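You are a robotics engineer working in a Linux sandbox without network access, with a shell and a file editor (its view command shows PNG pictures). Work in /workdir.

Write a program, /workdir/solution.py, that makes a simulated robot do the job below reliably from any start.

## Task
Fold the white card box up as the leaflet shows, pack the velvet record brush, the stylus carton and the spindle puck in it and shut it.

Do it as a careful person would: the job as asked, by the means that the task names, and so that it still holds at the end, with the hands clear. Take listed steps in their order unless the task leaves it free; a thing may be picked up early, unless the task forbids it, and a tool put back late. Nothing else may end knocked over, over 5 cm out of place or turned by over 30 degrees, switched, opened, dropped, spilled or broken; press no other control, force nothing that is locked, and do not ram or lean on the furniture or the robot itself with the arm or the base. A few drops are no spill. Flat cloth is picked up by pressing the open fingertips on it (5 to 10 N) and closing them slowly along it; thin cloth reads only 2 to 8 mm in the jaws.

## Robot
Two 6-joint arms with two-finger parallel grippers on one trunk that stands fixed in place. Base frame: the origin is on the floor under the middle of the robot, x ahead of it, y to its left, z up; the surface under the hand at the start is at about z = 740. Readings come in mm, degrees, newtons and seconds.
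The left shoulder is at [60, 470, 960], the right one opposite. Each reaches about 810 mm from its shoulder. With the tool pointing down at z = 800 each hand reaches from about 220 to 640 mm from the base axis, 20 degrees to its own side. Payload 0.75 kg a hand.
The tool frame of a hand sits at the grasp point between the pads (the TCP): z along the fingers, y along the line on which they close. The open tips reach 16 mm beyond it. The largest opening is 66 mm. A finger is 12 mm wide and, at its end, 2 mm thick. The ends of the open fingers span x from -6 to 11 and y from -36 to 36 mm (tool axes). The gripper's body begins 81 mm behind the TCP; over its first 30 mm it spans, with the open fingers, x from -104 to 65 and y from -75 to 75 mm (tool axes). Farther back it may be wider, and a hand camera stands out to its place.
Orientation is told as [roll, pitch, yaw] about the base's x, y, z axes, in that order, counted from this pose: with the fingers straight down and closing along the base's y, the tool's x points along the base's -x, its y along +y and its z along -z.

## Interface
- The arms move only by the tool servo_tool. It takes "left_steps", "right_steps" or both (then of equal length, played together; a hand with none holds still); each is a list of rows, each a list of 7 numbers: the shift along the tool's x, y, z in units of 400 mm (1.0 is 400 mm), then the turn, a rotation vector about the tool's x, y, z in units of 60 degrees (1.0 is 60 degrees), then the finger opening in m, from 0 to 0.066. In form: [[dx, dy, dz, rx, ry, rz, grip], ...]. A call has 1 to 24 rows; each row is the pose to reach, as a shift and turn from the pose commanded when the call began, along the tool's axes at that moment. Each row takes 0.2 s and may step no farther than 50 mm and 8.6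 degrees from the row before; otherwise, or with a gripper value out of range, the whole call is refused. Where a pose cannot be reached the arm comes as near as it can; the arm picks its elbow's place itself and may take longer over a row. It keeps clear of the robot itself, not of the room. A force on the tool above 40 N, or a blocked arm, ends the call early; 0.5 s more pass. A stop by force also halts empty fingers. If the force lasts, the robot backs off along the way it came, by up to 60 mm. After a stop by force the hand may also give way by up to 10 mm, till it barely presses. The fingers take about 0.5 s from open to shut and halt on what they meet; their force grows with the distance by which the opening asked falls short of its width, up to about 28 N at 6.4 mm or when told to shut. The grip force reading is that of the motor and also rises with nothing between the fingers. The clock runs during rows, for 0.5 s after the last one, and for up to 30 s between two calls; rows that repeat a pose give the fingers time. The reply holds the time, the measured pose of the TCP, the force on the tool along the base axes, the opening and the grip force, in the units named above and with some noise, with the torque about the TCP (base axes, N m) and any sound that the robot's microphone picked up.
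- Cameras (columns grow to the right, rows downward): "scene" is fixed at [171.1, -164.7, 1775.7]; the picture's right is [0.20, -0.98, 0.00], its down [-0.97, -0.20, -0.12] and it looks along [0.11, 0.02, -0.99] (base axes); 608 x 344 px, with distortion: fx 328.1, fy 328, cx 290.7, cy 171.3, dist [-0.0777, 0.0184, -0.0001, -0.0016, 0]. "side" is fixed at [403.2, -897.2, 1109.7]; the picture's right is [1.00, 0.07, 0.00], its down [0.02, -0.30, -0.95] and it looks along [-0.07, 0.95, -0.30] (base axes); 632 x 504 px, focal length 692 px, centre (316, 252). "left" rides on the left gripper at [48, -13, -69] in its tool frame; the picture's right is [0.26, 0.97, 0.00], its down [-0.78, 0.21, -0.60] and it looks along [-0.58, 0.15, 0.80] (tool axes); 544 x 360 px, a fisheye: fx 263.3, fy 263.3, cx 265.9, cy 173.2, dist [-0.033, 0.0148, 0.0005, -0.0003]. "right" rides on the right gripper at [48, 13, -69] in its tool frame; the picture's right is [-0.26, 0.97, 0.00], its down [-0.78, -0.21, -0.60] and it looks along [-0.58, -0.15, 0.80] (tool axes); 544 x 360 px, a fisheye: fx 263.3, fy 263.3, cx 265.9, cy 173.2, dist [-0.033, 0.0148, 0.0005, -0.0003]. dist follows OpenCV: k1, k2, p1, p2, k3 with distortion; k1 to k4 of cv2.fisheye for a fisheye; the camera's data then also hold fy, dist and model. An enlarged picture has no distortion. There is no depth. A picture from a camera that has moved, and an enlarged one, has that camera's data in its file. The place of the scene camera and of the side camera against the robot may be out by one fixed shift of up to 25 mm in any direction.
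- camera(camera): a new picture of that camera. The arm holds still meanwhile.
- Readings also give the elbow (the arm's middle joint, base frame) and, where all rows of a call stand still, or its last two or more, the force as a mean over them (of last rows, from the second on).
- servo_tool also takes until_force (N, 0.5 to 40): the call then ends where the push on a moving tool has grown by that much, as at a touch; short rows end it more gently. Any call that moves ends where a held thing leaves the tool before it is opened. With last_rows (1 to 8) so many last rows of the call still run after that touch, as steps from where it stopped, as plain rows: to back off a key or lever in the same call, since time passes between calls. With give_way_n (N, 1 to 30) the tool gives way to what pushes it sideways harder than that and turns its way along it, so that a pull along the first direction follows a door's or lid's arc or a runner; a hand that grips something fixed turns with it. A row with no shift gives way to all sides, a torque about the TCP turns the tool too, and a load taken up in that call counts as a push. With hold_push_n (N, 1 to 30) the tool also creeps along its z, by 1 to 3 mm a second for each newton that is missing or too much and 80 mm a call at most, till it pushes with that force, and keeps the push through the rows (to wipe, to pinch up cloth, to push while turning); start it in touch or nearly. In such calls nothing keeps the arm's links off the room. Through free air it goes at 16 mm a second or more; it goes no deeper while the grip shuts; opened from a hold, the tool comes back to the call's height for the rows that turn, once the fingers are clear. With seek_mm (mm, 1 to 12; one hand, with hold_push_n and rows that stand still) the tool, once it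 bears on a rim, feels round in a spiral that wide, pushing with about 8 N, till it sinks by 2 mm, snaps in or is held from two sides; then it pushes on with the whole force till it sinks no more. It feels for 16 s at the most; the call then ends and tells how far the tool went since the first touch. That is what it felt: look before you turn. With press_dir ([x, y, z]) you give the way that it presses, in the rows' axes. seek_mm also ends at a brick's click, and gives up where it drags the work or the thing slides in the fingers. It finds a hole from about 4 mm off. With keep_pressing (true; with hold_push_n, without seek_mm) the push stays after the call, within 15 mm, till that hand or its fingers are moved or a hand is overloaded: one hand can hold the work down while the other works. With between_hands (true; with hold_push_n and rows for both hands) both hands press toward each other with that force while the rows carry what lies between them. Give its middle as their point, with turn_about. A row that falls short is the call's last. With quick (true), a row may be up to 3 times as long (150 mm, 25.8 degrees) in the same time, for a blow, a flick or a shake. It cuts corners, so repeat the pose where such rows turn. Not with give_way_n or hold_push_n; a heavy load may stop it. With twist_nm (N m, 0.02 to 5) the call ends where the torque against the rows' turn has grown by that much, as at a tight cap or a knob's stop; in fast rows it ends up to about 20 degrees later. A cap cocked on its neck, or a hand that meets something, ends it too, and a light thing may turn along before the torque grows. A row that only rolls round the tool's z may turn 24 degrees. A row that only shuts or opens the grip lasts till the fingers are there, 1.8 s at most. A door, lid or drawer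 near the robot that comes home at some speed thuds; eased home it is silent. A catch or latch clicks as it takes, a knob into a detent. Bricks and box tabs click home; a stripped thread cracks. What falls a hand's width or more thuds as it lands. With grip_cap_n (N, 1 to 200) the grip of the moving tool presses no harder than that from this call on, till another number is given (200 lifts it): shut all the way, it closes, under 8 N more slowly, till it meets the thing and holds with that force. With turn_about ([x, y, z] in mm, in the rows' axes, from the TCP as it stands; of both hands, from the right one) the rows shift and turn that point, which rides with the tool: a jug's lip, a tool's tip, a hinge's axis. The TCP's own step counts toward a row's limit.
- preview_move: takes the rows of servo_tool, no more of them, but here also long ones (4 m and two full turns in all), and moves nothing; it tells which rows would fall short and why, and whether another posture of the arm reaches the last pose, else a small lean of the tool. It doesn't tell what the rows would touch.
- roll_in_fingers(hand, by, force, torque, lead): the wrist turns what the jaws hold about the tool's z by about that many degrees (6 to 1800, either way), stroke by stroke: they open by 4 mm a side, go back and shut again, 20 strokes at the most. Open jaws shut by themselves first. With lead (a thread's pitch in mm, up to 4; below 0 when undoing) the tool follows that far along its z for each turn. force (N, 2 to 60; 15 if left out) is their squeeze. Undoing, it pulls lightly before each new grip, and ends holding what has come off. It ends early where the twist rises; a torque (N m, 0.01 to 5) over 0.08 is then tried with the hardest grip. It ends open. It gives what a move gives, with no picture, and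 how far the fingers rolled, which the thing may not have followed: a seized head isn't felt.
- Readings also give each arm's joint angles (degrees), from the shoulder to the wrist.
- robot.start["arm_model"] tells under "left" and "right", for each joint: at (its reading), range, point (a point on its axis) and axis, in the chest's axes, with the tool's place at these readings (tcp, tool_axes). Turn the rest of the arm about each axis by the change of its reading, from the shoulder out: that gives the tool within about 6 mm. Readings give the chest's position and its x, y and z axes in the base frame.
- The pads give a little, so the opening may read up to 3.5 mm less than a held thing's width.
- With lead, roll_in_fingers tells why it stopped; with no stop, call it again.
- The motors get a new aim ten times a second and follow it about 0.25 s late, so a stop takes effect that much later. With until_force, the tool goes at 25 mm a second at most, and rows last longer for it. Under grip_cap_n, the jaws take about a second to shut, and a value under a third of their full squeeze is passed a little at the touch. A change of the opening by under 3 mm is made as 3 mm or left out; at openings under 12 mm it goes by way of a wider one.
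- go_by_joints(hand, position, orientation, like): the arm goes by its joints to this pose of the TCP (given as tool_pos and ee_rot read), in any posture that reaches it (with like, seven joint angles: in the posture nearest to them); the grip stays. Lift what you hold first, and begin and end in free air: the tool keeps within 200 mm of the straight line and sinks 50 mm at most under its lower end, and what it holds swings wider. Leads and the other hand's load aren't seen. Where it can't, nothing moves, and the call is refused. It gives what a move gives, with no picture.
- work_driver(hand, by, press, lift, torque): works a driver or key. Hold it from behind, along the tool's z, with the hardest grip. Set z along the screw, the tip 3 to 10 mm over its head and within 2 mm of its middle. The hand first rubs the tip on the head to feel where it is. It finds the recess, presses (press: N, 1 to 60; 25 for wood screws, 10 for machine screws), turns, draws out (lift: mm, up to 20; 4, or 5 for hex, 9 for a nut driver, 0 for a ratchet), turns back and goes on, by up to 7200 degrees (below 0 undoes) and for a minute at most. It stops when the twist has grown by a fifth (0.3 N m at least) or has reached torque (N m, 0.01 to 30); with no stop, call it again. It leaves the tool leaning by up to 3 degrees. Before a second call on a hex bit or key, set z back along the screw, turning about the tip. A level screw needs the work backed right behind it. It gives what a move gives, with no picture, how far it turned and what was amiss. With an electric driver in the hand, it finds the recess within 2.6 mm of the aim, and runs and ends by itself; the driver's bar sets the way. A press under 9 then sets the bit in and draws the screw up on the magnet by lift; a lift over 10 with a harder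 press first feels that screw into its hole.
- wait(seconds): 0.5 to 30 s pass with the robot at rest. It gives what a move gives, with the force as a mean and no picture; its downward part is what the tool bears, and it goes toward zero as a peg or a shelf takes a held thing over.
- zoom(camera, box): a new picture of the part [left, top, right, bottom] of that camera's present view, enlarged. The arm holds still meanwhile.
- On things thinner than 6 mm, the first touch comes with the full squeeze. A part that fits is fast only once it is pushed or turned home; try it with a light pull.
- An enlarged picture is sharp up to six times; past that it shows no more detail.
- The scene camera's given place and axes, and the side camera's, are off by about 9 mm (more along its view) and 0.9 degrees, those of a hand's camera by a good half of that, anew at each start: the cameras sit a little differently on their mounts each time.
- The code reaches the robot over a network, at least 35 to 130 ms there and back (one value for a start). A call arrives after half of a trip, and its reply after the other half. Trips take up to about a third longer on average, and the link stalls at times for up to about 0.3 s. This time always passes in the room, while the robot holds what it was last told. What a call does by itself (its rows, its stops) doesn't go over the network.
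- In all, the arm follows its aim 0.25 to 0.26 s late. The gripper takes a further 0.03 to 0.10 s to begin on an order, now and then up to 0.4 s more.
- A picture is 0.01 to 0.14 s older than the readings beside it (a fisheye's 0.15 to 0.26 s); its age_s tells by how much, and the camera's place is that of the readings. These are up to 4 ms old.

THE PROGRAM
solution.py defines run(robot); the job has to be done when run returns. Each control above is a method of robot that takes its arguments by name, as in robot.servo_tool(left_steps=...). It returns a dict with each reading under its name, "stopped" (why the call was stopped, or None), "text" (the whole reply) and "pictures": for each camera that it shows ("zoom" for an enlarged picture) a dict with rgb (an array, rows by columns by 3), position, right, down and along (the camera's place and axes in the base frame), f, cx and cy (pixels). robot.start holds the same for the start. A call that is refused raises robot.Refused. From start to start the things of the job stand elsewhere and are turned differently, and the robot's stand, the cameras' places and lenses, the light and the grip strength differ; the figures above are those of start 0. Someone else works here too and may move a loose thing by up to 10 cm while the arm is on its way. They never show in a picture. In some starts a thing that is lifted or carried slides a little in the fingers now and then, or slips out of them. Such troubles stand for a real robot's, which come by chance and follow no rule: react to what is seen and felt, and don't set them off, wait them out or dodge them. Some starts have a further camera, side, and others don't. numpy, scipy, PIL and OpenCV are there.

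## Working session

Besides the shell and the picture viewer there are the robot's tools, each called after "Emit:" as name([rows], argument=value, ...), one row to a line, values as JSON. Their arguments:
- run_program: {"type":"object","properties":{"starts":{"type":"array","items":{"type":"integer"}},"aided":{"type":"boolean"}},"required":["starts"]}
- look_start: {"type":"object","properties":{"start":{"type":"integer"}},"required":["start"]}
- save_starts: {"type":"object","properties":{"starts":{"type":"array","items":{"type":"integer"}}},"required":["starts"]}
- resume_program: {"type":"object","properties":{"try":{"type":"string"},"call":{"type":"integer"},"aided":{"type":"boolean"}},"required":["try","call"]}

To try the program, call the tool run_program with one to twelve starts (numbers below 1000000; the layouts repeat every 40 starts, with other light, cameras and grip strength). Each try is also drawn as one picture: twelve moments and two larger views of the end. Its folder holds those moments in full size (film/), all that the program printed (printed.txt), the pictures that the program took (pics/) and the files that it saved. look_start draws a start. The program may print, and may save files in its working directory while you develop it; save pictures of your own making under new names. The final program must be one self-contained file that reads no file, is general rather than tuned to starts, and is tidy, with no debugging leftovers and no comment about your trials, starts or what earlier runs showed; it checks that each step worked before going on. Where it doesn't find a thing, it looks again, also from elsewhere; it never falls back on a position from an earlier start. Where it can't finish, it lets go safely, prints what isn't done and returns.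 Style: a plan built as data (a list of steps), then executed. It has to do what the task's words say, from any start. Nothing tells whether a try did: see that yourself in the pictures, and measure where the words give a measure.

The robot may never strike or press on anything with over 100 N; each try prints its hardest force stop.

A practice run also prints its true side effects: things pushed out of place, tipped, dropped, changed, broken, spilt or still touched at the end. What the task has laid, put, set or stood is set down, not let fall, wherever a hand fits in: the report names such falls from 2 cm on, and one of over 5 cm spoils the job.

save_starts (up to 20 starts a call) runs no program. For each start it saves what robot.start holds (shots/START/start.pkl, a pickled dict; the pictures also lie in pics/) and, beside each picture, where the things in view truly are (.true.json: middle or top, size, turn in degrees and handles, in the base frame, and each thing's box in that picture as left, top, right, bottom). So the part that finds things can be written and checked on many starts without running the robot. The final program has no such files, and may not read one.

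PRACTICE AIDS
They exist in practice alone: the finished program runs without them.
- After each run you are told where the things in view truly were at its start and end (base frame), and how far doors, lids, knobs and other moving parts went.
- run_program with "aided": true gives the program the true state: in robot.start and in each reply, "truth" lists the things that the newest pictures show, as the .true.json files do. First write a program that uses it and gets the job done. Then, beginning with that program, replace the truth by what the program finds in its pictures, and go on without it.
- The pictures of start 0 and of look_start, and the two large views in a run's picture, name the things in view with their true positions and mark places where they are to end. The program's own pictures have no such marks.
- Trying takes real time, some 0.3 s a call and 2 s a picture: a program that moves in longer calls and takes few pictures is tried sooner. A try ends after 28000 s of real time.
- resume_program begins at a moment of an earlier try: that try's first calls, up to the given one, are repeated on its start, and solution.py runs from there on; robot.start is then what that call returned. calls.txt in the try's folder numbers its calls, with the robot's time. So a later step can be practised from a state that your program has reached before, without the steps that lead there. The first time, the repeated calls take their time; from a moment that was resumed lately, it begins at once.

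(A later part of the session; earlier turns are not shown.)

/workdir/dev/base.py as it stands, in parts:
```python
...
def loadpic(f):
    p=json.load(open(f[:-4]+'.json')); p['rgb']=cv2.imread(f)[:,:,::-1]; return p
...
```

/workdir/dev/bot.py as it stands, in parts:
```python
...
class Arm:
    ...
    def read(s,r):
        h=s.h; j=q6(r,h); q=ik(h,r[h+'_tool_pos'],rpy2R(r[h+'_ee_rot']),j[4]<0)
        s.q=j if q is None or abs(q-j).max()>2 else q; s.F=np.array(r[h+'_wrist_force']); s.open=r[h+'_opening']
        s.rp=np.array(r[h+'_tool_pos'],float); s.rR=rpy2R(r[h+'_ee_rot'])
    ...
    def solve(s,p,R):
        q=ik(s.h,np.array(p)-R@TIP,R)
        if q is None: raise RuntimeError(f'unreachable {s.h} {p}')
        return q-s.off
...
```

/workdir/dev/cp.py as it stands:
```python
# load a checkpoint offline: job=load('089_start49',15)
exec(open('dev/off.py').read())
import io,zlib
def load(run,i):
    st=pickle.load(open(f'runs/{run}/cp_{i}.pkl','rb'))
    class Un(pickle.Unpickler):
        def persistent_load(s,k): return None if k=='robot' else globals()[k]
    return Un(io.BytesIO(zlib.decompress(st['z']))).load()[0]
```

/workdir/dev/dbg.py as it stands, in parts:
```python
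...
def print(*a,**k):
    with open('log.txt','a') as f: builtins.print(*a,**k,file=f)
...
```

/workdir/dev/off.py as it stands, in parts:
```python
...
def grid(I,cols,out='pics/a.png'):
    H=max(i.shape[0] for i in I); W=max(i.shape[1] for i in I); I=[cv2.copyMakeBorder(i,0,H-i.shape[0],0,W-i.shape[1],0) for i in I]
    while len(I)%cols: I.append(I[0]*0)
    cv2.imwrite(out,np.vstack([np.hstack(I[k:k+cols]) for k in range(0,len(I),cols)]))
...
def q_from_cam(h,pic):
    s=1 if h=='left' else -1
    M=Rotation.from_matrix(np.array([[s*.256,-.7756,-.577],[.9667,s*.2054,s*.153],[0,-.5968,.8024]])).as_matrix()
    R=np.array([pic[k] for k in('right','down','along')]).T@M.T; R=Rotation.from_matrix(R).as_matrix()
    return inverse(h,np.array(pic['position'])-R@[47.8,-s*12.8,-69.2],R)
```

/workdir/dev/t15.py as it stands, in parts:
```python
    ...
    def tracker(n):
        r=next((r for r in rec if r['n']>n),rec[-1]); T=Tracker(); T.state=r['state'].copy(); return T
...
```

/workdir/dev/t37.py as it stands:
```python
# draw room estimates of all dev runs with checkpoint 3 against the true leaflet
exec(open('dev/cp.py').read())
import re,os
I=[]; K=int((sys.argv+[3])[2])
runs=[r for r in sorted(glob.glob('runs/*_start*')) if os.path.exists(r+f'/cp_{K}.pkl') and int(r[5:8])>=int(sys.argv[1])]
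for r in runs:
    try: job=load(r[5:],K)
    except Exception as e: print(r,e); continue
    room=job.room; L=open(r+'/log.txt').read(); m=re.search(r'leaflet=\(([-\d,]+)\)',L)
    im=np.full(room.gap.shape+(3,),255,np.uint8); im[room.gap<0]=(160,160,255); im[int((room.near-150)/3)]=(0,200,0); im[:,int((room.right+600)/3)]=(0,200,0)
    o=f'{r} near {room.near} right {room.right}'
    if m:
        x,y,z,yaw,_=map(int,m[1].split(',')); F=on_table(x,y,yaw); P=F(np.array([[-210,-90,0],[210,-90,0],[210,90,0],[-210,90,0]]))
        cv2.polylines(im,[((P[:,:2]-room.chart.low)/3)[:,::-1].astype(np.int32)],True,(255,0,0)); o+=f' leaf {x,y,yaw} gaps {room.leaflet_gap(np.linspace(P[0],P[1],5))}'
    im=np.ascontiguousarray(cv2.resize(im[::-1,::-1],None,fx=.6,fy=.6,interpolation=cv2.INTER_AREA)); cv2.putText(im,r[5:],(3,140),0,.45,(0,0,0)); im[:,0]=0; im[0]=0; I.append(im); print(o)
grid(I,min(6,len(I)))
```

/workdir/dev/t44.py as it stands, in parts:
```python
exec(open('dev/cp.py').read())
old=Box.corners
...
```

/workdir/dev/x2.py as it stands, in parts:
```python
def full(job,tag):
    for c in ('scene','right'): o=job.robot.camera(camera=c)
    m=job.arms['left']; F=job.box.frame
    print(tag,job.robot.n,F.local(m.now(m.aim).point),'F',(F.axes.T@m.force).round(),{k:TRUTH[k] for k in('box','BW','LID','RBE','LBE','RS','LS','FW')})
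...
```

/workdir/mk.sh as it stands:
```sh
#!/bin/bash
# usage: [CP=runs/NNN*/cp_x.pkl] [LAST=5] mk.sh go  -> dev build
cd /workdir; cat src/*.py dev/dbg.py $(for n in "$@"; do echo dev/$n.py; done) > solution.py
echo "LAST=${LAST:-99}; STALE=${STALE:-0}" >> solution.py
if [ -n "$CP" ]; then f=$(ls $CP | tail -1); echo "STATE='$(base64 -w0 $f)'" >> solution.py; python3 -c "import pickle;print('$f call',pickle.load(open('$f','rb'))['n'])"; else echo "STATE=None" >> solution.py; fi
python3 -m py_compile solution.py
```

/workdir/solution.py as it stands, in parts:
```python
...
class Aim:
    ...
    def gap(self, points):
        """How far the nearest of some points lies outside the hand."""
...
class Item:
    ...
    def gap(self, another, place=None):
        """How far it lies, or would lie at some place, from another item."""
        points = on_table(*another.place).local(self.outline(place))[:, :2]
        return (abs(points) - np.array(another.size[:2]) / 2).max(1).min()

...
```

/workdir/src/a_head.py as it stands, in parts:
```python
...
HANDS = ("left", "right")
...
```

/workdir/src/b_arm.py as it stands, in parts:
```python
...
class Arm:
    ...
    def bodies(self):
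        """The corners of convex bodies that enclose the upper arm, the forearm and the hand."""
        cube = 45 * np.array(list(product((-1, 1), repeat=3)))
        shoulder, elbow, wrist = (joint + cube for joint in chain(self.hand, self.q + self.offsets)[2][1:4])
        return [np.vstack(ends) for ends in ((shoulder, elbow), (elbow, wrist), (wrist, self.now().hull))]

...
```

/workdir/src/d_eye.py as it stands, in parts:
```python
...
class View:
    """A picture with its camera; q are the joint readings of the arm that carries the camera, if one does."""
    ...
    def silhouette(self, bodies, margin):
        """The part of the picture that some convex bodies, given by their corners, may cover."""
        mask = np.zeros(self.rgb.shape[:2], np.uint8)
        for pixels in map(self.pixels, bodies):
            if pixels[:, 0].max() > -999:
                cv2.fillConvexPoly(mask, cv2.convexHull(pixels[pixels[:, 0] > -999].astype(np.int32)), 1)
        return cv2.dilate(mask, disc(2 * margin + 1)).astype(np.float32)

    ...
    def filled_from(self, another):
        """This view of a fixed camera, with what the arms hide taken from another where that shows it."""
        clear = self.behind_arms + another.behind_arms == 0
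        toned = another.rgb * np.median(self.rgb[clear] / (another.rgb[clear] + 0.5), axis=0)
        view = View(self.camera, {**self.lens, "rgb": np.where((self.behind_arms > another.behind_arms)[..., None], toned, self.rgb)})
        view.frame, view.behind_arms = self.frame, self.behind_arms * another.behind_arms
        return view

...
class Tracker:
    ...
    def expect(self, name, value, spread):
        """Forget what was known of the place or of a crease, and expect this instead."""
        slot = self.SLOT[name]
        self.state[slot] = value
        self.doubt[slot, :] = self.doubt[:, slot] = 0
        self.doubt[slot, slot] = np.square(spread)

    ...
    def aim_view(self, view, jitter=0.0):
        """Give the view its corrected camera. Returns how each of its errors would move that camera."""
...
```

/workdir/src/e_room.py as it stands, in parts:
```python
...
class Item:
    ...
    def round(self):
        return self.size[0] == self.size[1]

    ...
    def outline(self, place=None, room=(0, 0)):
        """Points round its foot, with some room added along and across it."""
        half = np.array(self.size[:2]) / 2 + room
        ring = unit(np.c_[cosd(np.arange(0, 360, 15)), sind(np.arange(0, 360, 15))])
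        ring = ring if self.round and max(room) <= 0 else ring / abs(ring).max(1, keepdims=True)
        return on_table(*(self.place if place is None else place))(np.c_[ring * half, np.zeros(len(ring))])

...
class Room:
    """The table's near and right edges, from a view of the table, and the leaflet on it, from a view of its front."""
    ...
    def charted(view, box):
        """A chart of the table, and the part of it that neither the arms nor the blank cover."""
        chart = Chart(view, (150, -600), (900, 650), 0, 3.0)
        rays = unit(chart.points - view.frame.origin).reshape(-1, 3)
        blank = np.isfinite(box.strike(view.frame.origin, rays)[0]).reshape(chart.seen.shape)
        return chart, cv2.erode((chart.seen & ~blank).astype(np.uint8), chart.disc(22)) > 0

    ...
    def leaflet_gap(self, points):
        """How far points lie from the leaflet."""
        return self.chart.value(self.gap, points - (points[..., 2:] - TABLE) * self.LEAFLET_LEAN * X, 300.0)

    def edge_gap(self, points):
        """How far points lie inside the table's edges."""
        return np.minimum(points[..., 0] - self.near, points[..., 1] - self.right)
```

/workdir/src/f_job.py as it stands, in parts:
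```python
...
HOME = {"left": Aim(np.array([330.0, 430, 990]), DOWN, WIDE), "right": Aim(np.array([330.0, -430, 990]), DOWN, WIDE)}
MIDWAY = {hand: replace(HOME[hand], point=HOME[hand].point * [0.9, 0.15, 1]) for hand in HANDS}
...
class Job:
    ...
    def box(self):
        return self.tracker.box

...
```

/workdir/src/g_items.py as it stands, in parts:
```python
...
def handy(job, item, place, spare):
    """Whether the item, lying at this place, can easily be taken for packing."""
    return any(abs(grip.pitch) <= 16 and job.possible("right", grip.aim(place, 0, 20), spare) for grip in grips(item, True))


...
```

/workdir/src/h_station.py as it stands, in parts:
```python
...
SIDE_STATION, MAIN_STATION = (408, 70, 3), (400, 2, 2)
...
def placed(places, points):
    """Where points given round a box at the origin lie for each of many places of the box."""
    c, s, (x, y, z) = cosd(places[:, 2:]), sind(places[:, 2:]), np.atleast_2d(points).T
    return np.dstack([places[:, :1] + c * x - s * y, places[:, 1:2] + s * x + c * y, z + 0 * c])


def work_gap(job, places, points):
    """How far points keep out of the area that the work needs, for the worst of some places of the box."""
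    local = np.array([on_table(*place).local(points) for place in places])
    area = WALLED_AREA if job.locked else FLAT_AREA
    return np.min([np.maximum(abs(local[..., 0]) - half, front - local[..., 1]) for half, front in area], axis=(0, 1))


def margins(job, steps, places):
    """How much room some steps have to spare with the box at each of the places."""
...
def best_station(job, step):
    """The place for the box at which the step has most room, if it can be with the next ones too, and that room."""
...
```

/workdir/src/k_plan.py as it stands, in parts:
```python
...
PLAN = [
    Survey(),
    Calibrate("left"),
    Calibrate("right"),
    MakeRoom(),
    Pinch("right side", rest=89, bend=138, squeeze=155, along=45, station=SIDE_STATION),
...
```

```bash
cd /workdir && cat > dev/t60.py <<'EOF'
exec(open('dev/cp.py').read())
job=load('115_start549',4)
job.tracker.expect("place",(375,70,17),(1,1,1))
job.items[0].place=np.array([570.,-174,24]); job.items[1].place=np.array([526.,-318,-135]); job.items[2].place=np.array([316.,-271,0])
step=PLAN[5]
here=job.box.place; print(here, margins(job,[step],here[None]))
target,best=best_station(job,step); print(target,best)
places=np.linspace(here,target,6)
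for it in job.items: print(it.name, work_gap(job,places,it.outline()).min(), work_gap(job,[MAIN_STATION],it.outline()).min())
print(best_station(job,PLAN[6]), best_station(job,PLAN[4]))
places=[*places,MAIN_STATION]
item=job.items[0]
for right in (-396,-380,-360):
    job.room.right=right
    spots = np.array(list(product(range(270, 600, 15), range(-480, -120, 15), (0, 45, 90, 135))), float)
    moves = np.linalg.norm(spots[:, :2] - item.place[:2], axis=1)
    foot, berth = (placed(spots, item.outline((0, 0, 0), room)) for room in ((0, 0), (8, 24)))
    gaps = [work_gap(job, places, foot).min(1) - 25, job.room.edge_gap(foot).min(1) - 12, job.room.leaflet_gap(berth).min(1) - 30]
    for another in job.items[1:]:
        edges = another.outline(room=(4, 12))[::2, :2]
        gaps.append(np.linalg.norm(berth[:, ::2, None, :2] - edges, axis=3).min((1, 2)) - 8)
        gaps.append(np.linalg.norm(spots[:, :2] - another.place[:2], axis=1) - 70)
    gaps=np.array(gaps); spare=gaps.min(0)
    print(right)
    for i in np.argsort(-spare)[:14]: print(spots[i],gaps[:,i].round(),moves[i].round(),handy(job,item,spots[i],10),handy(job,item,spots[i],3))
EOF
python3 dev/t60.py
```

```text
[375.  70.  17.] [-22.2]
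[424.  94.  12.] 12.674486047483086
velvet record brush 8.828733280851225 28.41175681686194
stylus carton 111.21210783003829 45.81900774934918
spindle puck 92.13230619892852 29.48796635604296
(array([400.,   2.,   3.]), np.float64(12.71875)) (array([372.,  70.,   9.]), np.float64(12.53125))
-396
[ 405. -345.    0.] [ 30.  24. 358.  26.  54.  23.  46.] 238.0 True True
[ 585. -210.   45.] [ 18. 132. 167.  28.  53. 186. 206.] 39.0 True True
[ 585. -225.   45.] [ 26. 117. 166.  17.  40. 185. 203.] 53.0 True True
[ 585. -225.    0.] [ 16. 144. 178.  20.  40. 185. 203.] 53.0 True True
[ 585. -225.   90.] [ 16. 114. 192.  16.  40. 199. 203.] 53.0 True True
[ 405. -330.    0.] [ 15.  39. 347.  26.  52.  15.  37.] 227.0 True True
[ 390. -345.    0.] [ 30.  24. 365.  41.  69.  14.  35.] 248.0 True True
[ 585. -240.  135.] [ 13. 102. 166.  20.  28. 188. 201.] 68.0 True True
[ 420. -345.    0.] [ 31.  24. 343.  12.  39.  35.  58.] 227.0 True True
[ 570. -210.   45.] [ 12. 132. 181.  17.  47. 171. 191.] 36.0 True True
[ 585. -240.    0.] [ 19. 129. 178.  11.  28. 185. 201.] 68.0 True True
[ 420. -330.    0.] [ 16.  39. 343.  11.  37.  26.  50.] 216.0 True True
[ 585. -195.   45.] [ 10. 147. 165.  38.  66. 188. 210.] 26.0 True True
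[ 585. -255.  135.] [ 21.  87. 166.   9.  16. 186. 199.] 82.0 True True
-380
[ 585. -210.   45.] [ 18. 116. 167.  28.  53. 186. 206.] 39.0 True True
[ 585. -225.   45.] [ 26. 101. 166.  17.  40. 185. 203.] 53.0 True True
[ 585. -225.    0.] [ 16. 128. 178.  20.  40. 185. 203.] 53.0 True True
[ 585. -225.   90.] [ 16.  98. 192.  16.  40. 199. 203.] 53.0 True True
[ 405. -330.    0.] [ 15.  23. 347.  26.  52.  15.  37.] 227.0 True True
[ 585. -240.  135.] [ 13.  86. 166.  20.  28. 188. 201.] 68.0 True True
[ 570. -210.   45.] [ 12. 116. 181.  17.  47. 171. 191.] 36.0 True True
[ 585. -240.    0.] [ 19. 113. 178.  11.  28. 185. 201.] 68.0 True True
[ 420. -330.    0.] [ 16.  23. 343.  11.  37.  26.  50.] 216.0 True True
[ 585. -195.   45.] [ 10. 131. 165.  38.  66. 188. 210.] 26.0 True True
[ 585. -255.  135.] [ 21.  71. 166.   9.  16. 186. 199.] 82.0 True True
[ 585. -210.   90.] [  9. 113. 190.  27.  53. 199. 206.] 39.0 True True
[ 420. -345.    0.] [ 31.   8. 343.  12.  39.  35.  58.] 227.0 True True
[ 390. -345.    0.] [ 30.   8. 365.  41.  69.  14.  35.] 248.0 True True
-360
[ 585. -210.   45.] [ 18.  96. 167.  28.  53. 186. 206.] 39.0 True True
[ 585. -225.   45.] [ 26.  81. 166.  17.  40. 185. 203.] 53.0 True True
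[ 585. -225.    0.] [ 16. 108. 178.  20.  40. 185. 203.] 53.0 True True
[ 585. -225.   90.] [ 16.  78. 192.  16.  40. 199. 203.] 53.0 True True
[ 585. -240.  135.] [ 13.  66. 166.  20.  28. 188. 201.] 68.0 True True
[ 570. -210.   45.] [ 12.  96. 181.  17.  47. 171. 191.] 36.0 True True
[ 585. -240.    0.] [ 19.  93. 178.  11.  28. 185. 201.] 68.0 True True
[ 585. -195.   45.] [ 10. 111. 165.  38.  66. 188. 210.] 26.0 True True
[ 585. -255.  135.] [ 21.  51. 166.   9.  16. 186. 199.] 82.0 True True
[ 585. -210.   90.] [  9.  93. 190.  27.  53. 199. 206.] 39.0 True True
[ 585. -240.   90.] [ 13.  63. 192.   8.  28. 199. 201.] 68.0 True True
[ 570. -225.   45.] [ 20.  81. 181.   7.  33. 170. 188.] 51.0 True True
[ 570. -240.  135.] [  7.  66. 181.  10.  20. 173. 186.] 66.0 True True
[ 585. -240.   45.] [ 33.  66. 166.   7.  28. 185. 201.] 68.0 True True
```

```bash
cd /workdir; LAST=5 ./mk.sh go
```

```text
(no output)
```

Emit:
run_program(starts=[629], aided=true)

```text
start 629: the program ran to its end; ended at 1001 s after 375 calls; force stops 0; side effects: none; picture: runs/118_start629/film.png
truly, at the start (base frame, mm): white card box middle [283.0, 120.0, 741.0], turned 31.0 degrees; velvet record brush middle [570.0, -174.0, 750.0], turned 24.0 degrees; white card box inside top [283.0, 122.0, 743.0], turned 31.0 degrees; stylus carton middle [525.0, 2.0, 749.0], turned -111.0 degrees; spindle puck middle [261.0, -122.0, 748.0], turned -180.0 degrees; white card box right side middle [380.0, 179.0, 741.0], turned to -0.0 degrees (shut 90.0, open 0.0); white card box front wall middle [339.0, 28.0, 741.0], turned to -0.0 degrees (shut 90.0, open 0.0); white card box right front ear middle [436.0, 86.0, 741.0], turned to -0.0 degrees (shut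 90.0, open 0.0); white card box back wall middle [228.0, 213.0, 741.0], turned to -0.0 degrees (shut 90.0, open 0.0); white card box left front ear middle [242.0, -30.0, 741.0], turned to -0.0 degrees (shut 90.0, open 0.0); white card box right back ear middle [325.0, 271.0, 741.0], turned to 0.0 degrees (shut 90.0, open 0.0); white card box wall top middle [355.0, 2.0, 741.0], turned to -0.0 degrees (shut 90.0, open 0.0); white card box left side middle [186.0, 62.0, 741.0], turned to 0.0 degrees (shut 90.0, open 0.0); white card box inner wall middle [370.0, -23.0, 741.0], turned to -0.0 degrees (shut 90.0, open 0.0); white card box left back ear middle [131.0, 154.0, 741.0], turned to 0.0 degrees (shut 90.0, open 0.0); white card box lid middle [175.0, 301.0, 741.0], turned to -0.0 degrees (shut 90.0, open 0.0)
truly, at the end (base frame, mm): white card box middle [433.0, 92.0, 742.0], turned 13.0 degrees; velvet record brush middle [453.0, -333.0, 750.0], turned 1.0 degrees; white card box inside top [432.0, 94.0, 743.0], turned 13.0 degrees; stylus carton middle [543.0, -275.0, 749.0], turned -90.0 degrees; spindle puck middle [315.0, -272.0, 748.0], turned 180.0 degrees; white card box left side middle [349.0, 73.0, 768.0], turned to 91.0 degrees (shut 90.0, open 0.0); white card box left back ear middle [312.0, 172.0, 768.0], turned to -27.9 degrees (shut 90.0, open 0.0); white card box back wall middle [409.0, 198.0, 742.0], turned to -0.0 degrees (shut 90.0, open 0.0); white card box left front ear middle [358.0, -31.0, 768.0], turned to -27.9 degrees (shut 90.0, open 0.0); white card box right side middle [514.0, 111.0, 768.0], turned to 96.2 degrees (shut 90.0, open 0.0); white card box left lid wing middle [285.0, 279.0, 742.0], turned to 0.1 degrees (shut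 90.0, open 0.0); white card box inner wall middle [469.0, -71.0, 742.0], turned to 0.0 degrees (shut 90.0, open 0.0); white card box right back ear middle [512.0, 212.0, 770.0], turned to -44.9 degrees (shut 90.0, open 0.0); white card box lid middle [386.0, 298.0, 741.0], turned to 0.0 degrees (shut 90.0, open 0.0); white card box front wall middle [456.0, -13.0, 742.0], turned to 0.0 degrees (shut 90.0, open 0.0); white card box wall top middle [463.0, -42.0, 742.0], turned to -0.1 degrees (shut 90.0, open 0.0)
truly, parts that move: white card box right side turns from 90 (shut) to 0 (open) degrees: -0 at the start, -0 to 162 on the way, 96.2 at the end; white card box front wall turns from 90 (shut) to 0 (open) degrees: -0 at the start, -0 to 0.1 on the way, 0 at the end; white card box right front ear turns from 90 (shut) to 0 (open) degrees: -0 at the start, -78.9 to -0 on the way, -45 at the end; white card box back wall turns from 90 (shut) to 0 (open) degrees: -0 at the start, -0 to 0.1 on the way, -0 at the end; white card box left front ear turns from 90 (shut) to 0 (open) degrees: -0 at the start, -52.6 to 0.3 on the way, -27.9 at the end; white card box right back ear turns from 90 (shut) to 0 (open) degrees: 0 at the start, -78.9 to 0.1 on the way, -44.9 at the end; white card box wall top turns from 90 (shut) to 0 (open) degrees: -0 at the start, -0.1 to -0 on the way, -0.1 at the end; white card box left side turns from 90 (shut) to 0 (open) degrees: 0 at the start, 0 to 153 on the way, 91 at the end
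```

```bash
cd /workdir && cat src/*.py > solution.py; grep -n -E "####|While" runs/118_start629/log.txt | head -20; python3 dev/t37.py 118 3; cp pics/a.png pics/b.png; cat > dev/t61.py <<'EOF'
exec(open('dev/cp.py').read())
I=[]
for k in (0,3,4):
    job=load('118_start629',k); room=job.room
    print(k,job.box.place,[i.place for i in job.items],room.near,room.right)
    im=np.clip(room.chart.rgb,0,255).astype(np.uint8)[...,::-1].copy() if room.chart.rgb is not None else np.full(room.gap.shape+(3,),255,np.uint8)
    im[room.gap<0]=im[room.gap<0]*.5+np.array([0,0,127]); im[int((room.near-150)/3)]=(0,200,0); im[:,int((room.right+600)/3)]=(0,200,0)
    I.append(np.ascontiguousarray(im[::-1,::-1]))
grid(I,3)
EOF
python3 dev/t61.py; ls runs/117_start629/pics | head -60
```

```text
1:#### 0 find the blank, the table's edges and the leaflet call 0 t=0
13:#### 1 calibrate the left hand call 24 t=78.3
27:#### 2 calibrate the right hand call 43 t=142.1
41:#### 3 make room for folding call 63 t=199.9
89:While trying to make room for folding: a finger has come down on the stylus carton
137:#### 4 fold the right side call 196 t=595.9
218:#### 5 fold the left side call 285 t=799.2
runs/118_start629 near 210.0 right -396.0 leaf (631, 271, -93) gaps [-3.09 -3.66 -4.12 -4.59 11.56]
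0 [282.18 119.45  32.73] [None, None, None] 240.0 -438.0
3 [283.79 121.97  31.14] [array([ 571.32, -173.19,   24.18]), array([ 546., -270.,   90.]), array([ 314.5, -271.5,    0. ])] 210.0 -396.0
4 [344.35  78.02  19.12] [array([ 571.32, -173.19,   24.18]), array([ 546., -270.,   90.]), array([ 314.5, -271.5,    0. ])] 210.0 -396.0
000_left.json
000_left.png
000_right.json
000_right.png
000_scene.json
000_scene.png
000_side.json
000_side.png
009_scene.json
009_scene.png
013_scene.json
013_scene.png
020_scene.json
020_scene.png
027_left.json
027_left.png
030_left.json
030_left.png
036_left.json
036_left.png
040_left.json
040_left.png
044_left.json
044_left.png
047_left.json
047_left.png
049_left.json
049_left.png
056_left.json
056_left.png
063_right.json
063_right.png
067_right.json
067_right.png
070_right.json
070_right.png
074_right.json
074_right.png
079_right.json
079_right.png
083_right.json
083_right.png
085_scene.json
085_scene.png
088_scene.json
088_scene.png
094_scene.json
094_scene.png
100_left.json
100_left.png
102_left.json
102_left.png
107_right.json
107_right.png
110_right.json
110_right.png
112_right.json
112_right.png
114_right.json
114_right.png
```

```bash
cd /workdir && sed -n 1,95p src/d_eye.py; cat dev/dbg.py | head -80; sed -n 255,302p runs/117_start629/calls.txt | cut -c1-150
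```

```text
# ---------------------------------------------------------------- pictures

def sample(image, pixels, outside=np.nan):
    """Values of an image at an array of pixel positions."""
    flat = np.asarray(pixels, np.float32).reshape(-1, 2)
    rows = np.resize(flat, (len(flat) // 1024 + 1, 1024, 2))
    values = cv2.remap(image, rows, None, cv2.INTER_LINEAR, borderValue=(outside,) * 4)
    return values.reshape(-1, *image.shape[2:])[:len(flat)].reshape(*pixels.shape[:-1], *image.shape[2:])


def blurred(image, sigma):
    return cv2.GaussianBlur(image, (0, 0), sigma)


def disc(size):
    return cv2.getStructuringElement(cv2.MORPH_ELLIPSE, (size, size))


class View:
    """A picture with its camera; q are the joint readings of the arm that carries the camera, if one does."""

    def __init__(self, camera, picture, q=None):
        self.camera, self.lens, self.q = camera, picture, q
        axes = np.array([picture[key] for key in ("right", "down", "along")], float).T
        self.told = Frame(np.array(picture["position"], float), Rotation.from_matrix(axes).as_matrix())
        self.frame = self.told
        self.rgb = picture["rgb"].astype(np.float32)
        pale = blurred(np.maximum(1.5 * self.rgb[..., 2] - 0.5 * self.rgb[..., 0], 0), 0.6)
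        white = np.percentile(pale, 98)
        self.pale = pale / white
        dark = (blurred(self.rgb.max(2), 1) < (0.27 + 0.17 * self.near_fingers()) * white).astype(np.uint8)
        self.hidden = cv2.dilate(cv2.morphologyEx(dark, cv2.MORPH_OPEN, disc(9)), disc(7)).astype(np.float32)
        self.behind_arms = np.zeros_like(self.hidden)
        self.slopes = {}

    def silhouette(self, bodies, margin):
        """The part of the picture that some convex bodies, given by their corners, may cover."""
        mask = np.zeros(self.rgb.shape[:2], np.uint8)
        for pixels in map(self.pixels, bodies):
            if pixels[:, 0].max() > -999:
                cv2.fillConvexPoly(mask, cv2.convexHull(pixels[pixels[:, 0] > -999].astype(np.int32)), 1)
        return cv2.dilate(mask, disc(2 * margin + 1)).astype(np.float32)

    def near_fingers(self):
        """The part of the picture in which the open fingers of the camera's own hand may lie."""
        finger = np.array([(x, WIDE / 2 + y, -back) for back in range(0, 80, 4) for y in (0, 0.2 * back, 1.3 + 0.45 * back)
                           for x in np.linspace(-5 - 0.58 * back, 5 + 0.31 * back, 5)])
        sides = (1, -1) if self.camera in HANDS else ()
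        return self.silhouette([forward(self.camera, self.q)(TIP + finger * [1, side, 1]) for side in sides], 22)

    def filled_from(self, another):
        """This view of a fixed camera, with what the arms hide taken from another where that shows it."""
        clear = self.behind_arms + another.behind_arms == 0
        toned = another.rgb * np.median(self.rgb[clear] / (another.rgb[clear] + 0.5), axis=0)
        view = View(self.camera, {**self.lens, "rgb": np.where((self.behind_arms > another.behind_arms)[..., None], toned, self.rgb)})
        view.frame, view.behind_arms = self.frame, self.behind_arms * another.behind_arms
        return view

    def pixels(self, points):
        """Where points of the base frame lie in the picture."""
        lens, local = self.lens, self.frame.local(points)
        across, depth = local[..., :2], local[..., 2:]
        radius = np.linalg.norm(across, axis=-1, keepdims=True) + 1e-9
        off_axis = np.arctan2(radius, depth)
        if lens.get("model") == "fisheye":
            flat = across / radius * off_axis * np.polyval([*lens["dist"][::-1], 1], off_axis ** 2)
        else:
            flat = across / np.maximum(depth, 1)
            if lens.get("model"):
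                k1, k2, p1, p2, k3 = lens["dist"]
                r2 = (flat ** 2).sum(-1, keepdims=True)
                flat = flat * (np.polyval([k3, k2, k1, 1], r2) + 2 * flat @ [[p2], [p1]]) + r2 * [p2, p1]
        pixels = flat * [lens["f"], lens.get("fy", lens["f"])] + [lens["cx"], lens["cy"]]
        return np.where(off_axis < 1.15, pixels, -1e3)

    def shows(self, pixels):
        """Whether the picture shows anything but the black gripper at these pixels."""
        return sample(self.hidden, pixels, 1.0) < 0.1

    def sees(self, points):
        """Whether points are hidden neither by the gripper nor by the robot's plate."""
        rise = self.frame.origin - points
        passes = [points[..., 0] + rise[..., 0] * np.clip((z - points[..., 2]) / rise[..., 2], 0, 1)
                  for z in (PLATE_BOTTOM, PLATE_TOP)]
        return self.shows(self.pixels(points)) & (np.minimum(*passes) > PLATE_FRONT + 6)

    def past_fingers(self, points):
        """Whether the lines of sight to all these points pass the open fingers of the camera's own hand."""
        if self.q is None:
            return True
        tool, rays = forward(self.camera, self.q), unit(points - self.frame.origin) @ self.frame.axes @ self.told.axes.T
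        sight = self.told.origin + np.vstack([rays * far for far in range(45, 110, 6)])
        return Aim(tool(TIP), tool.axes, WIDE).gap(sight) > 0


# ======== DEV ========
import builtins, pickle, json, time, io, sys, base64, zlib
np.set_printoptions(precision=1,suppress=True,linewidth=200)
def print(*a,**k):
    with open('log.txt','a') as f: builtins.print(*a,**k,file=f)
SHORT={'right side':'RS','left side':'LS','right front ear':'RFE','left front ear':'LFE','right back ear':'RBE','left back ear':'LBE','front wall':'FW','wall top':'WT','inner wall':'IW','back wall':'BW','lid':'LID','right lid wing':'RW','left lid wing':'LW','lid flap':'FL'}
LONG={'RW':'right wing','LW':'left wing','FL':'flap',**{v:k for k,v in SHORT.items() if v not in('RW','LW','FL')}}
ABBR={v:k for k,v in LONG.items()}
TRUTH={}; SHOWN={}; G=dict(job=None,t=0,rec=[],keep=True)
def tru(r):
    for t in r.get('truth',[]):
        n=t['name'].replace('white card box ','')
        if n in SHORT: TRUTH[SHORT[n]]=t['now']
        elif n=='white card box': TRUTH['box']=tuple(int(v) for v in (*t['centre'],t['yaw'],t['tilt']))
        elif 'centre' in t: TRUTH[n.split()[-1]]=tuple(int(v) for v in (*t['centre'],t['yaw'],t['tilt']))
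def news():
    new={k:v for k,v in TRUTH.items() if (max(abs(np.subtract(v,SHOWN.get(k,0)))[:3])>1 if isinstance(v,tuple) else abs(v-SHOWN.get(k,0))>.9)}
    SHOWN.update(new); return ' '.join(f'{k}={v}'.replace(' ','') for k,v in new.items())
def caller():
    f=sys._getframe(2); o=[]
    while f and f.f_code.co_name not in('run','carry_out'):
        if f.f_code.co_name not in('play','move','move_both','fly','stay','g','w','<listcomp>','dev_play','split_play'): o.append(f'{f.f_code.co_name}:{f.f_lineno}')
        f=f.f_back
    return '<'.join(o[:2])
class Counted:
    def __init__(s,robot,n=0): s.r=robot; s.n=n; s.start=robot.start; s.Refused=robot.Refused
    def __getattr__(s,k):
        if k in('r','n'): raise AttributeError(k)
        f=getattr(s.r,k)
        def g(**kw):
            out=f(**kw); s.n+=1; tru(out); G['t']=out.get('time_s',G['t'])
            for key in out:
                if key=='heard' or 'out of reach' in key or (key=='stopped' and out[key]): print('!!',key,str(out[key])[:200])
            return out
        return g
_play=Arms.play
def dev_play(s,paths,*a,**k):
    try: _play(s,paths,*a,**k)
    finally:
        F=G['job'].box.frame
        for h in paths:
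            m=s[h]; n=m.now(m.aim); print(f"  {s.robot.n} {caller()} {h[0]}",F.local(n.point),'e',F.axes.T@(n.point-m.aim.point),'F',(F.axes.T@m.force).round().astype(int),f'o{m.opening}/{m.squeeze}',news())
Arms.play=dev_play
_match=Job.match
def dev_match(s,views,ranges,searches,*a):
    if G['keep']: G['rec'].append(dict(n=s.robot.n,state=s.tracker.state.copy(),doubt=s.tracker.doubt.copy(),views=[(v.camera,v.lens,v.q) for v in views],behind=[v.behind_arms.astype(bool) if v.camera=='scene' else None for v in views],args=(ranges,searches,*a),truth=dict(TRUTH)))
    ok=_match(s,views,ranges,searches,*a); b=s.box; T=s.tracker
    o=f"* {s.robot.n} {caller()} {'+'.join(v.camera[0] for v in views)} {'ok' if ok else 'FAIL'} {G['fit']} at {b.place}"
    if 'box' in TRUTH: o+=f" d{b.place-np.array(TRUTH['box'])[[0,1,3]]}"
    for n in CREASES:
        t=TRUTH.get(ABBR[n],b.angle[n])
        if any(n in g for g in ranges) or abs(t-b.angle[n])>2: o+=f" {ABBR[n]}={b.angle[n]:.0f}({t-b.angle[n]:+.0f}~{T.spread(n)[0]:.1f})"
    print(o); return ok
Job.match=dev_match
Tracker.spread=lambda s,n: np.sqrt(s.doubt.diagonal()[s.SLOT[n]])
_fit=Tracker.fit
def dev_fit(s,*a):
    p,ok,b=_fit(s,*a); G['fit']=f'{ok[b].sum()}/{b.sum()}'; return p,ok,b
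Tracker.fit=dev_fit
class Pk(pickle.Pickler):
    def persistent_id(s,o):
        if isinstance(o,Counted): return 'robot'
        n=getattr(o,'__name__',None)
        if isinstance(n,str) and globals().get(n) is o: return n
def checkpoint(job,name):
    b=io.BytesIO(); room=job.room
    if room: room.chart.rgb=room.chart.points=room.chart.pale=room.chart.seen=None; room.gap=room.gap.round()
    Pk(b).dump((job,dict(TRUTH))); open(f'cp_{name}.pkl','wb').write(pickle.dumps(dict(n=job.robot.n,z=zlib.compress(b.getvalue()))))
def start(robot):
    tru(robot.start)
    if STATE is None: job=Job(Counted(robot))
    else:
        st=pickle.loads(base64.b64decode(STATE)); r=Counted(robot,st['n'])
        class Un(pickle.Unpickler):
            def persistent_load(s,k): return r if k=='robot' else globals()[k]
        job,t=Un(io.BytesIO(zlib.decompress(st['z']))).load(); TRUTH.update(t); tru(robot.start); news()
    G['job']=job; return job
_notice=notice
def notice(job,item,view,*a):
255 675.8 s servo_tool
256 677.1 s servo_tool
257 677.2 s camera
258 677.4 s camera
259 680.5 s servo_tool
260 682.6 s servo_tool
261 685.8 s servo_tool
262 688.2 s servo_tool
263 691.3 s servo_tool
264 700.9 s wait
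265 703.2 s servo_tool
266 706.1 s servo_tool
267 707.9 s servo_tool
268 708.0 s camera
269 708.2 s camera
270 716.5 s servo_tool
271 718.7 s servo_tool
272 722.6 s servo_tool
273 724.0 s servo_tool
274 724.1 s camera
275 724.3 s camera
276 731.9 s servo_tool
277 735.8 s servo_tool
278 735.9 s camera
279 736.1 s camera
280 743.5 s servo_tool
281 747.4 s servo_tool
282 747.5 s camera
283 747.7 s camera
284 755.1 s servo_tool
285 759.0 s servo_tool
286 759.1 s camera
287 759.2 s camera
288 766.6 s servo_tool
289 770.5 s servo_tool
290 770.6 s camera
291 770.8 s camera
292 778.2 s servo_tool
293 782.1 s servo_tool
294 782.2 s camera
295 782.3 s camera
296 789.8 s servo_tool
297 793.6 s servo_tool
298 793.8 s camera
299 793.9 s camera
300 801.3 s servo_tool
301 806.8 s servo_tool
302 807.6 s servo_tool
```

```bash
cd /workdir && ls runs/117_start629/pics/*.png | sed 's/.*\///' | tr '\n' ' '; cat dev/pv.py; sed -n 41,137p runs/118_start629/log.txt | cut -c1-200
```

```text
000_left.png 000_right.png 000_scene.png 000_side.png 009_scene.png 013_scene.png 020_scene.png 027_left.png 030_left.png 036_left.png 040_left.png 044_left.png 047_left.png 049_left.png 056_left.png 063_right.png 067_right.png 070_right.png 074_right.png 079_right.png 083_right.png 085_scene.png 088_scene.png 094_scene.png 100_left.png 102_left.png 107_right.png 110_right.png 112_right.png 114_right.png 126_right.png 129_right.png 133_scene.png 136_scene.png 141_scene.png 146_left.png 149_left.png 154_right.png 167_right.png 170_scene.png 173_scene.png 178_scene.png 183_left.png 185_left.png 190_right.png 194_left.png 195_right.png 207_left.png 208_right.png 212_left.png 213_right.png 222_left.png 223_right.png 234_left.png 235_right.png 246_left.png 247_right.png 257_left.png 258_right.png 272_left.png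 273_right.png 279_left.png 280_right.png 289_left.png 290_right.png 296_left.png 297_right.png 307_left.png 308_right.png 314_left.png 315_right.png 318_left.png 319_right.png 322_left.png 323_right.png 327_left.png 328_right.png 331_left.png 332_right.png 335_left.png 336_right.png 339_left.png 340_right.png # python3 dev/pv.py RUN cols name...  -> pics/a.png
import sys,cv2,numpy as np,json
run,cols=sys.argv[1],int(sys.argv[2]); I=[]
for n in sys.argv[3:]:
    i=cv2.imread(f'runs/{run}/pics/{n}.png'); i=cv2.resize(i,(408,270)); cv2.putText(i,n,(5,262),0,.6,(0,255,255),2); I.append(i)
while len(I)%cols: I.append(I[0]*0)
cv2.imwrite('pics/a.png',np.vstack([np.hstack(I[k:k+cols]) for k in range(0,len(I),cols)]))
#### 3 make room for folding call 63 t=199.9
  66 travel:1277<overview:1172 l [-18.9 -55.5 250.4] e [-0.5  0.3  0.4] F [ 0  8 -2] o65.9/0.0 
  69 travel:1277<overview:1174 l [199.4 240.5 249.4] e [ 0.6  0.4 -0.6] F [ 6 -7  3] o65.9/0.0 
  71 travel:1277<overview:1172 r [ -86.1 -166.8  251.2] e [-1.  -0.6  1.2] F [-13  -7  -5] o65.9/0.1 
  74 travel:1277<overview:1174 r [-246.6 -497.1  249.9] e [-0.8 -1.  -0.1] F [10 -2  4] o65.9/0.0 
* 74 take_stock:1430<do:1795 s ok 272/282 at [284.  121.8  31.1] d[1.  1.8 0.1]
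  76 travel:1277<chart_room:1181 l [-18.4 -54.3 250.1] e [0.1 1.5 0.1] F [ 2 13 -4] o65.9/0.1 
* 77 chart_room:1182<take_stock:1431 l ok 199/208 at [283.9 121.7  31.2] d[0.9 1.7 0.2]
  78 travel:1277<chart_room:1183 l [-18.9 -55.8 249.4] e [-0.5 -0.  -0.6] F [ -3 -12   1] o65.9/0.0 
  81 travel:1277<go_home:1282 l [198.8 239.  249.7] e [-0.1 -0.9 -0.3] F [ 5 -7  0] o65.9/0.1 
  82 travel:1277<glance:1462 r [ -33.3 -402.9  192.7] e [ 2.2 -1.2 -0.5] F [-13   1  -2] o65.9/0.1 
+ 83 glance:1463<spot:1472 r brush (array([ 571.3, -173.3,   24. ]), np.float64(0.0), array([ 1.3,  0.7, -0. ]))
  84 travel:1277<glance:1462 r [  16.2 -230.6  193.5] e [ 1.3 -2.2  0.3] F [-20  -7  -4] o65.9/0.1 
+ 85 glance:1463<spot:1472 r carton (array([528.4,   3.4,  68.7]), np.float64(0.0), array([ 3.4,  1.4, -0.3]))
  86 travel:1277<glance:1462 r [-204.3 -239.7  219.4] e [1.5 0.4 0.2] F [11  6  0] o65.9/0.0 
+ 87 glance:1463<spot:1472 r puck (array([ 261.7, -121.2,    0. ]), np.float64(0.0), array([0.7, 0.8, 0. ]))
> grip spindle puck 0 0 16 [ 261.7 -121.2    0. ] -> [ 315. -270.    0.] 0.0s
  88 travel:1277<hover:1286 r [-135.8 -199.6   86.4] e [2.3 0.8 0.4] F [-4 -2  2] o65.9/0.1 
+ 89 sight:1483<pick_up:1556 r puck (array([ 262.2, -122.2,    0. ]), np.float64(0.0), array([ 1.2, -0.2,  0. ]))
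  90 travel:1277<pick_up:1561 r [-145.3 -196.8   26.2] e [-0.5  0.8 -0.8] F [3 1 4] o57.9/0.0 
  91 pick_up:1563<move_item:1587 r [-145.9 -196.3    4.3] e [-1.1  1.3 -0.7] F [0 0 3] o57.9/0.1 
  92 pick_up:1566<move_item:1587 r [-146.9 -195.5    2.6] e [-2.1  2.  -2.4] F [-3 -1  5] o37.4/9.2 
  93 move_item:1591<park:1691 r [-175.3 -351.8   14.2] e [ 0.7 -0.5 -0.8] F [11  1 -7] o37.4/8.2 puck=(318,-271,761,-180,1)
  94 set_down:1575<move_item:1596 r [-175.8 -352.2   11.7] e [ 0.2 -0.9 -1.3] F [5 0 4] o37.4/8.9 puck=(317,-272,758,-180,1)
  95 set_down:1576<move_item:1596 r [-178.3 -351.     2.5] e [-2.3  0.3 -1.5] F [-1  0  5] o37.4/8.9 puck=(315,-272,749,180,0)
  96 set_down:1578<move_item:1596 r [-178.6 -351.4    2.5] e [-2.5 -0.1 -2.5] F [ 4  1 -5] o48.3/0.1 
  97 set_down:1580<move_item:1596 r [-176.  -352.3   80.2] e [ 0.  -0.9  0.2] F [-2  0 -8] o48.3/0.1 
  98 travel:1277<hover:1286 r [-169.6 -356.1   85.7] e [-0.1 -0.8 -0.3] F [-11   0   0] o65.9/0.0 
+ 99 sight:1483<set_down:1581 r puck (array([ 315., -272.,    0.]), np.float64(0.0), array([0., 0., 0.]))
> grip stylus carton 0 0 -32 [528.4   3.4  68.7] -> [ 540. -270.   90.] 0.0s
  100 travel:1277<hover:1286 r [ 110.8 -254.7   76.1] e [-0.3  1.5  1.1] F [-14  -3   3] o65.9/0.1 
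+ 101 sight:1483<pick_up:1556 r carton not seen
+ 101 sight:1483<pick_up:1556 r carton not seen
  103 travel:1277<go_home:1282 r [-245.8 -496.5  250.5] e [ 0.2 -0.5  0.5] F [10 -3  3] o65.9/0.1 
  106 travel:1277<overview:1172 l [-20.  -55.3 250.5] e [-1.7  0.5  0.5] F [ 1 13 -4] o65.9/0.1 
  109 travel:1277<overview:1174 l [197.8 239.2 249.3] e [-1.1 -0.7 -0.7] F [ 6 -6  3] o65.9/0.0 
  111 travel:1277<overview:1172 r [ -84.4 -167.1  250.2] e [ 0.7 -0.9  0.2] F [-13  -8  -6] o65.9/0.0 
  114 travel:1277<overview:1174 r [-245.6 -496.9  249.2] e [ 0.4 -0.9 -0.8] F [ 8 -2  2] o65.9/0.0 
* 114 take_stock:1430<spot:1469 s ok 273/282 at [283.9 121.7  31.2] d[0.9 1.7 0.2]
  116 travel:1277<chart_room:1181 l [-20.7 -55.1 248.5] e [-2.3  0.7 -1.5] F [ 0 12 -4] o65.9/0.0 
* 117 chart_room:1182<take_stock:1431 l ok 198/208 at [283.9 121.7  31.2] d[0.9 1.7 0.2]
  118 travel:1277<chart_room:1183 l [-18.9 -55.2 249.8] e [-0.6  0.6 -0.2] F [ -4 -11   1] o65.9/0.1 
  121 travel:1277<go_home:1282 l [199.2 239.6 250.4] e [ 0.3 -0.3  0.4] F [ 6 -7  1] o65.9/0.1 
  123 travel:1277<glance:1462 r [  15.3 -227.4  192.6] e [ 0.3  0.5 -0.5] F [-20  -7  -4] o65.9/0.0 
+ 124 glance:1463<spot:1472 r carton (array([528.3,   3.6,  69.4]), np.float64(0.0), array([3.3, 1.6, 0.4]))
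  125 travel:1277<pick_up:1561 r [ 145.5 -226.9   23.5] e [-2.5  0.7 -3.5] F [-4  0  3] o57.9/0.0 
  126 settle:488<pick_up:1562 r [ 148.2 -227.9   27.5] e [ 0.1 -0.3  0.5] F [-20  -3   2] o57.9/0.0 
  127 pick_up:1563<move_item:1587 r [ 151.3 -228.3   10.2] e [ 3.2 -0.7  5.2] F [-11  -2   4] o57.9/0.1 
While trying to make room for folding: a finger has come down on the stylus carton
  128 withdraw:1329<recover:1333 r [ 154.2 -224.4  101.6] e [ 0.6 -0.   1.6] F [-3  1 -7] o65.9/0.0 
  129 travel:1277<watch:1226 l [192.9 230.8 245.5] e [-0.9 -0.6  0.5] F [ 4 -4  0] o65.9/0.0 
  130 travel:1277<watch:1226 r [-106.9 -265.9  149.6] e [-0.6 -0.9 -0.4] F [12  5 -2] o65.9/0.1 
* 132 look:1220<look_again:1232 l+r ok 478/506 at [283.7 122.   31.1] d[0.7 2.  0.1]
  133 travel:1277<go_home:1282 l [198.8 238.8 254.3] e [-0.1 -0.8  4.3] F [-3  2 -4] o65.9/0.2 
  135 travel:1277<go_home:1282 r [-246.6 -496.2  249.6] e [-0.6  0.2 -0.4] F [ 9 -3  2] o65.9/0.0 
  138 travel:1277<overview:1172 l [-21.5 -56.  249.7] e [-3.1  0.1 -0.3] F [ 0 13 -5] o65.9/0.1 
  141 travel:1277<overview:1174 l [197.4 239.3 249.6] e [-1.5 -0.4 -0.4] F [ 7 -6  3] o65.9/0.0 
  143 travel:1277<overview:1172 r [ -84.1 -166.9  249.3] e [ 1.1 -0.4 -0.7] F [-4 -1 -1] o65.9/0.1 
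  146 travel:1277<overview:1174 r [-246.  -497.1  249.4] e [-0.1 -0.7 -0.6] F [ 8 -3  4] o65.9/0.0 
* 146 take_stock:1430<do:1795 s ok 272/281 at [283.8 122.   31.1] d[0.8 2.  0.1]
  148 travel:1277<chart_room:1181 l [-19.  -56.4 248.8] e [-0.6 -0.3 -1.2] F [ 0 13 -6] o65.9/0.1 
* 149 chart_room:1182<take_stock:1431 l ok 204/210 at [283.8 122.   31.1] d[0.8 2.  0.1]
  150 travel:1277<chart_room:1183 l [-20.  -55.4 250.4] e [-1.6  0.7  0.4] F [ -3 -12   1] o65.9/0.1 
  153 travel:1277<go_home:1282 l [198.3 238.8 250.1] e [-0.6 -0.9  0.1] F [ 6 -7  1] o65.9/0.1 
  154 travel:1277<glance:1462 r [ -34.2 -402.3  193. ] e [ 0.8 -1.1 -0.1] F [-15   1  -2] o65.9/0.0 
+ 155 glance:1463<spot:1472 r brush (array([ 571.3, -173.2,   24.2]), np.float64(0.0), array([1.3, 0.8, 0.2]))
  156 travel:1277<glance:1462 r [  14.6 -228.6  193. ] e [-0.4 -0.3 -0.1] F [-20  -8  -4] o65.9/0.0 
+ 157 glance:1463<spot:1472 r carton (array([528.4,   3.7,  68.7]), np.float64(0.0), array([ 3.4,  1.7, -0.3]))
  159 travel:1277<glance:1462 r [-251.2 -339.2  220. ] e [ 1.  -0.3  0.8] F [10  2  2] o65.9/0.1 
+ 160 glance:1463<spot:1472 r puck (array([ 314.5, -271.5,    0. ]), np.float64(0.0), array([-0.5,  0.5,  0. ]))
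> grip stylus carton 0 0 -32 [528.4   3.7  68.7] -> [ 540. -270.   90.] 0.0s
  162 travel:1277<hover:1286 r [ 111.8 -256.    74.6] e [ 0.6  0.2 -0.4] F [-15  -2   3] o65.9/0.0 
+ 163 sight:1483<pick_up:1556 r carton not seen
+ 163 sight:1483<pick_up:1556 r carton not seen
  165 travel:1277<go_home:1282 r [-245.5 -495.5  250.2] e [0.4 0.9 0.2] F [10 -3  2] o65.9/0.1 
  168 travel:1277<overview:1172 l [-19.5 -55.9 250.6] e [-1.1  0.2  0.6] F [ 0 13 -4] o65.9/0.1 
  171 travel:1277<overview:1174 l [199. 239. 250.] e [ 0.2 -0.7  0. ] F [ 7 -6  3] o65.9/0.2 
  173 travel:1277<overview:1172 r [ -85.5 -166.6  249.9] e [-0.4 -0.1 -0.1] F [-6 -4 -1] o65.9/0.0 
  176 travel:1277<overview:1174 r [-246.9 -496.9  250.5] e [-1.  -0.5  0.5] F [10 -3  2] o65.9/0.0 
* 176 take_stock:1430<spot:1469 s ok 272/281 at [283.8 122.   31.1] d[0.8 2.  0.1]
  178 travel:1277<chart_room:1181 l [-19.1 -55.8 250.3] e [-0.7  0.3  0.3] F [ 1 11 -3] o65.9/0.1 
* 179 chart_room:1182<take_stock:1431 l ok 203/210 at [283.8 122.   31.1] d[0.8 2.  0.1]
  180 travel:1277<chart_room:1183 l [-18.5 -54.9 250.3] e [-0.1  1.2  0.3] F [ -3 -12   2] o65.9/0.0 
  183 travel:1277<go_home:1282 l [198.4 239.9 249.9] e [-0.4  0.1 -0.1] F [ 5 -6  1] o65.9/0.1 
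  185 travel:1277<glance:1462 r [  14.1 -228.8  193.1] e [-0.8 -0.7 -0. ] F [-19  -6  -4] o65.9/0.0 
+ 186 glance:1463<spot:1472 r carton (array([528.1,   3.5,  69.4]), np.float64(0.0), array([3.1, 1.5, 0.4]))
  187 travel:1277<pick_up:1561 r [ 146.2 -228.4   24.7] e [-1.6 -0.6 -2.3] F [-1  0  5] o57.9/0.1 
  188 pick_up:1563<move_item:1587 r [ 149.1 -228.2    5.2] e [ 1.3 -0.4  0.2] F [-20  -2   4] o57.9/0.1 
  189 pick_up:1566<move_item:1587 r [ 150.7 -228.6    5.4] e [ 2.9 -0.8  0.4] F [-11  -2   4] o37.1/5.8 carton=(530,0,749,-111,0)
  190 move_item:1591<park:1691 r [  14.2 -467.1   34.1] e [-2.4  0.9 -0.9] F [11 -4 -6] o37.1/5.5 carton=(539,-275,778,-90,0)
  191 set_down:1575<move_item:1596 r [  13.  -467.7   10.2] e [-3.6  0.3 -2.8] F [-10   4   4] o37.1/6.1 carton=(538,-276,754,-90,1)
  192 set_down:1576<move_item:1596 r [  18.2 -470.4    5.4] e [ 1.5 -2.4  1.4] F [-7  2  6] o37.1/6.1 carton=(543,-275,749,-90,0)
  193 set_down:1578<move_item:1596 r [  18.3 -470.7    5.4] e [ 1.7 -2.7  0.4] F [-3  2 -2] o48.3/0.1 
  194 set_down:1580<move_item:1596 r [  17.5 -469.6   80.8] e [ 0.9 -1.6  0.8] F [ 0  0 -7] o48.3/0.1 
  195 travel:1277<hover:1286 r [  -9.2 -508.2   73.5] e [-1.7 -0.3 -1.5] F [13 -6 -6] o65.9/0.1 
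+ 196 sight:1483<set_down:1581 r carton (array([ 546., -270.,   90.]), np.float64(0.0), array([3., 5., 0.]))
#### 4 fold the right side call 196 t=595.9
```

```bash
cd /workdir && cat > dev/t62.py <<'EOF'
exec(open('dev/cp.py').read())
job=load('118_start629',3); I=[]
def view(n,arms=None):
    cam=n.split('_')[1]; p=loadpic('runs/117_start629/pics/'+n); v=View(cam,p,q_from_cam(cam,p) if cam in HANDS else None); job.tracker.aim_view(v)
    if arms:
        B=[]
        for h,a in arms.items():
            m=job.arms[h]; m.q=m.solve(a); B+=m.bodies()
        v.behind_arms=v.silhouette(B,6)
    return v
for a,b,c,d in (('085','088','094','102'),('133','136','141','149'),('170','173','178','185')):
    v=view(a+'_scene',HOME).filled_from(view(b+'_scene',{**HOME,'left':MIDWAY['left']})).filled_from(view(c+'_scene',{**HOME,'right':MIDWAY['right']}))
    f=view(d+'_left'); room=Room(v,f,job.box); print(room.near,room.right)
    im=np.clip(room.chart.rgb,0,255).astype(np.uint8)[...,::-1].copy()
    im[room.gap<0]=im[room.gap<0]*.5+np.array([0,0,127]); im[int((room.near-150)/3)]=(0,200,0); im[:,int((room.right+600)/3)]=(0,200,0)
    I.append(np.ascontiguousarray(im[::-1,::-1]))
    ch,free=Room.charted(v,job.box); im=np.clip(ch.rgb,0,255).astype(np.uint8)[...,::-1].copy(); im[~free]//=2;im[int((room.near-150)/3)]=(0,200,0); im[:,int((room.right+600)/3)]=(0,200,0)
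    I.append(np.ascontiguousarray(im[::-1,::-1]))
grid(I,2)
EOF
python3 dev/t62.py
```

```text
213.0 -396.0
243.0 -189.0
243.0 -183.0
```

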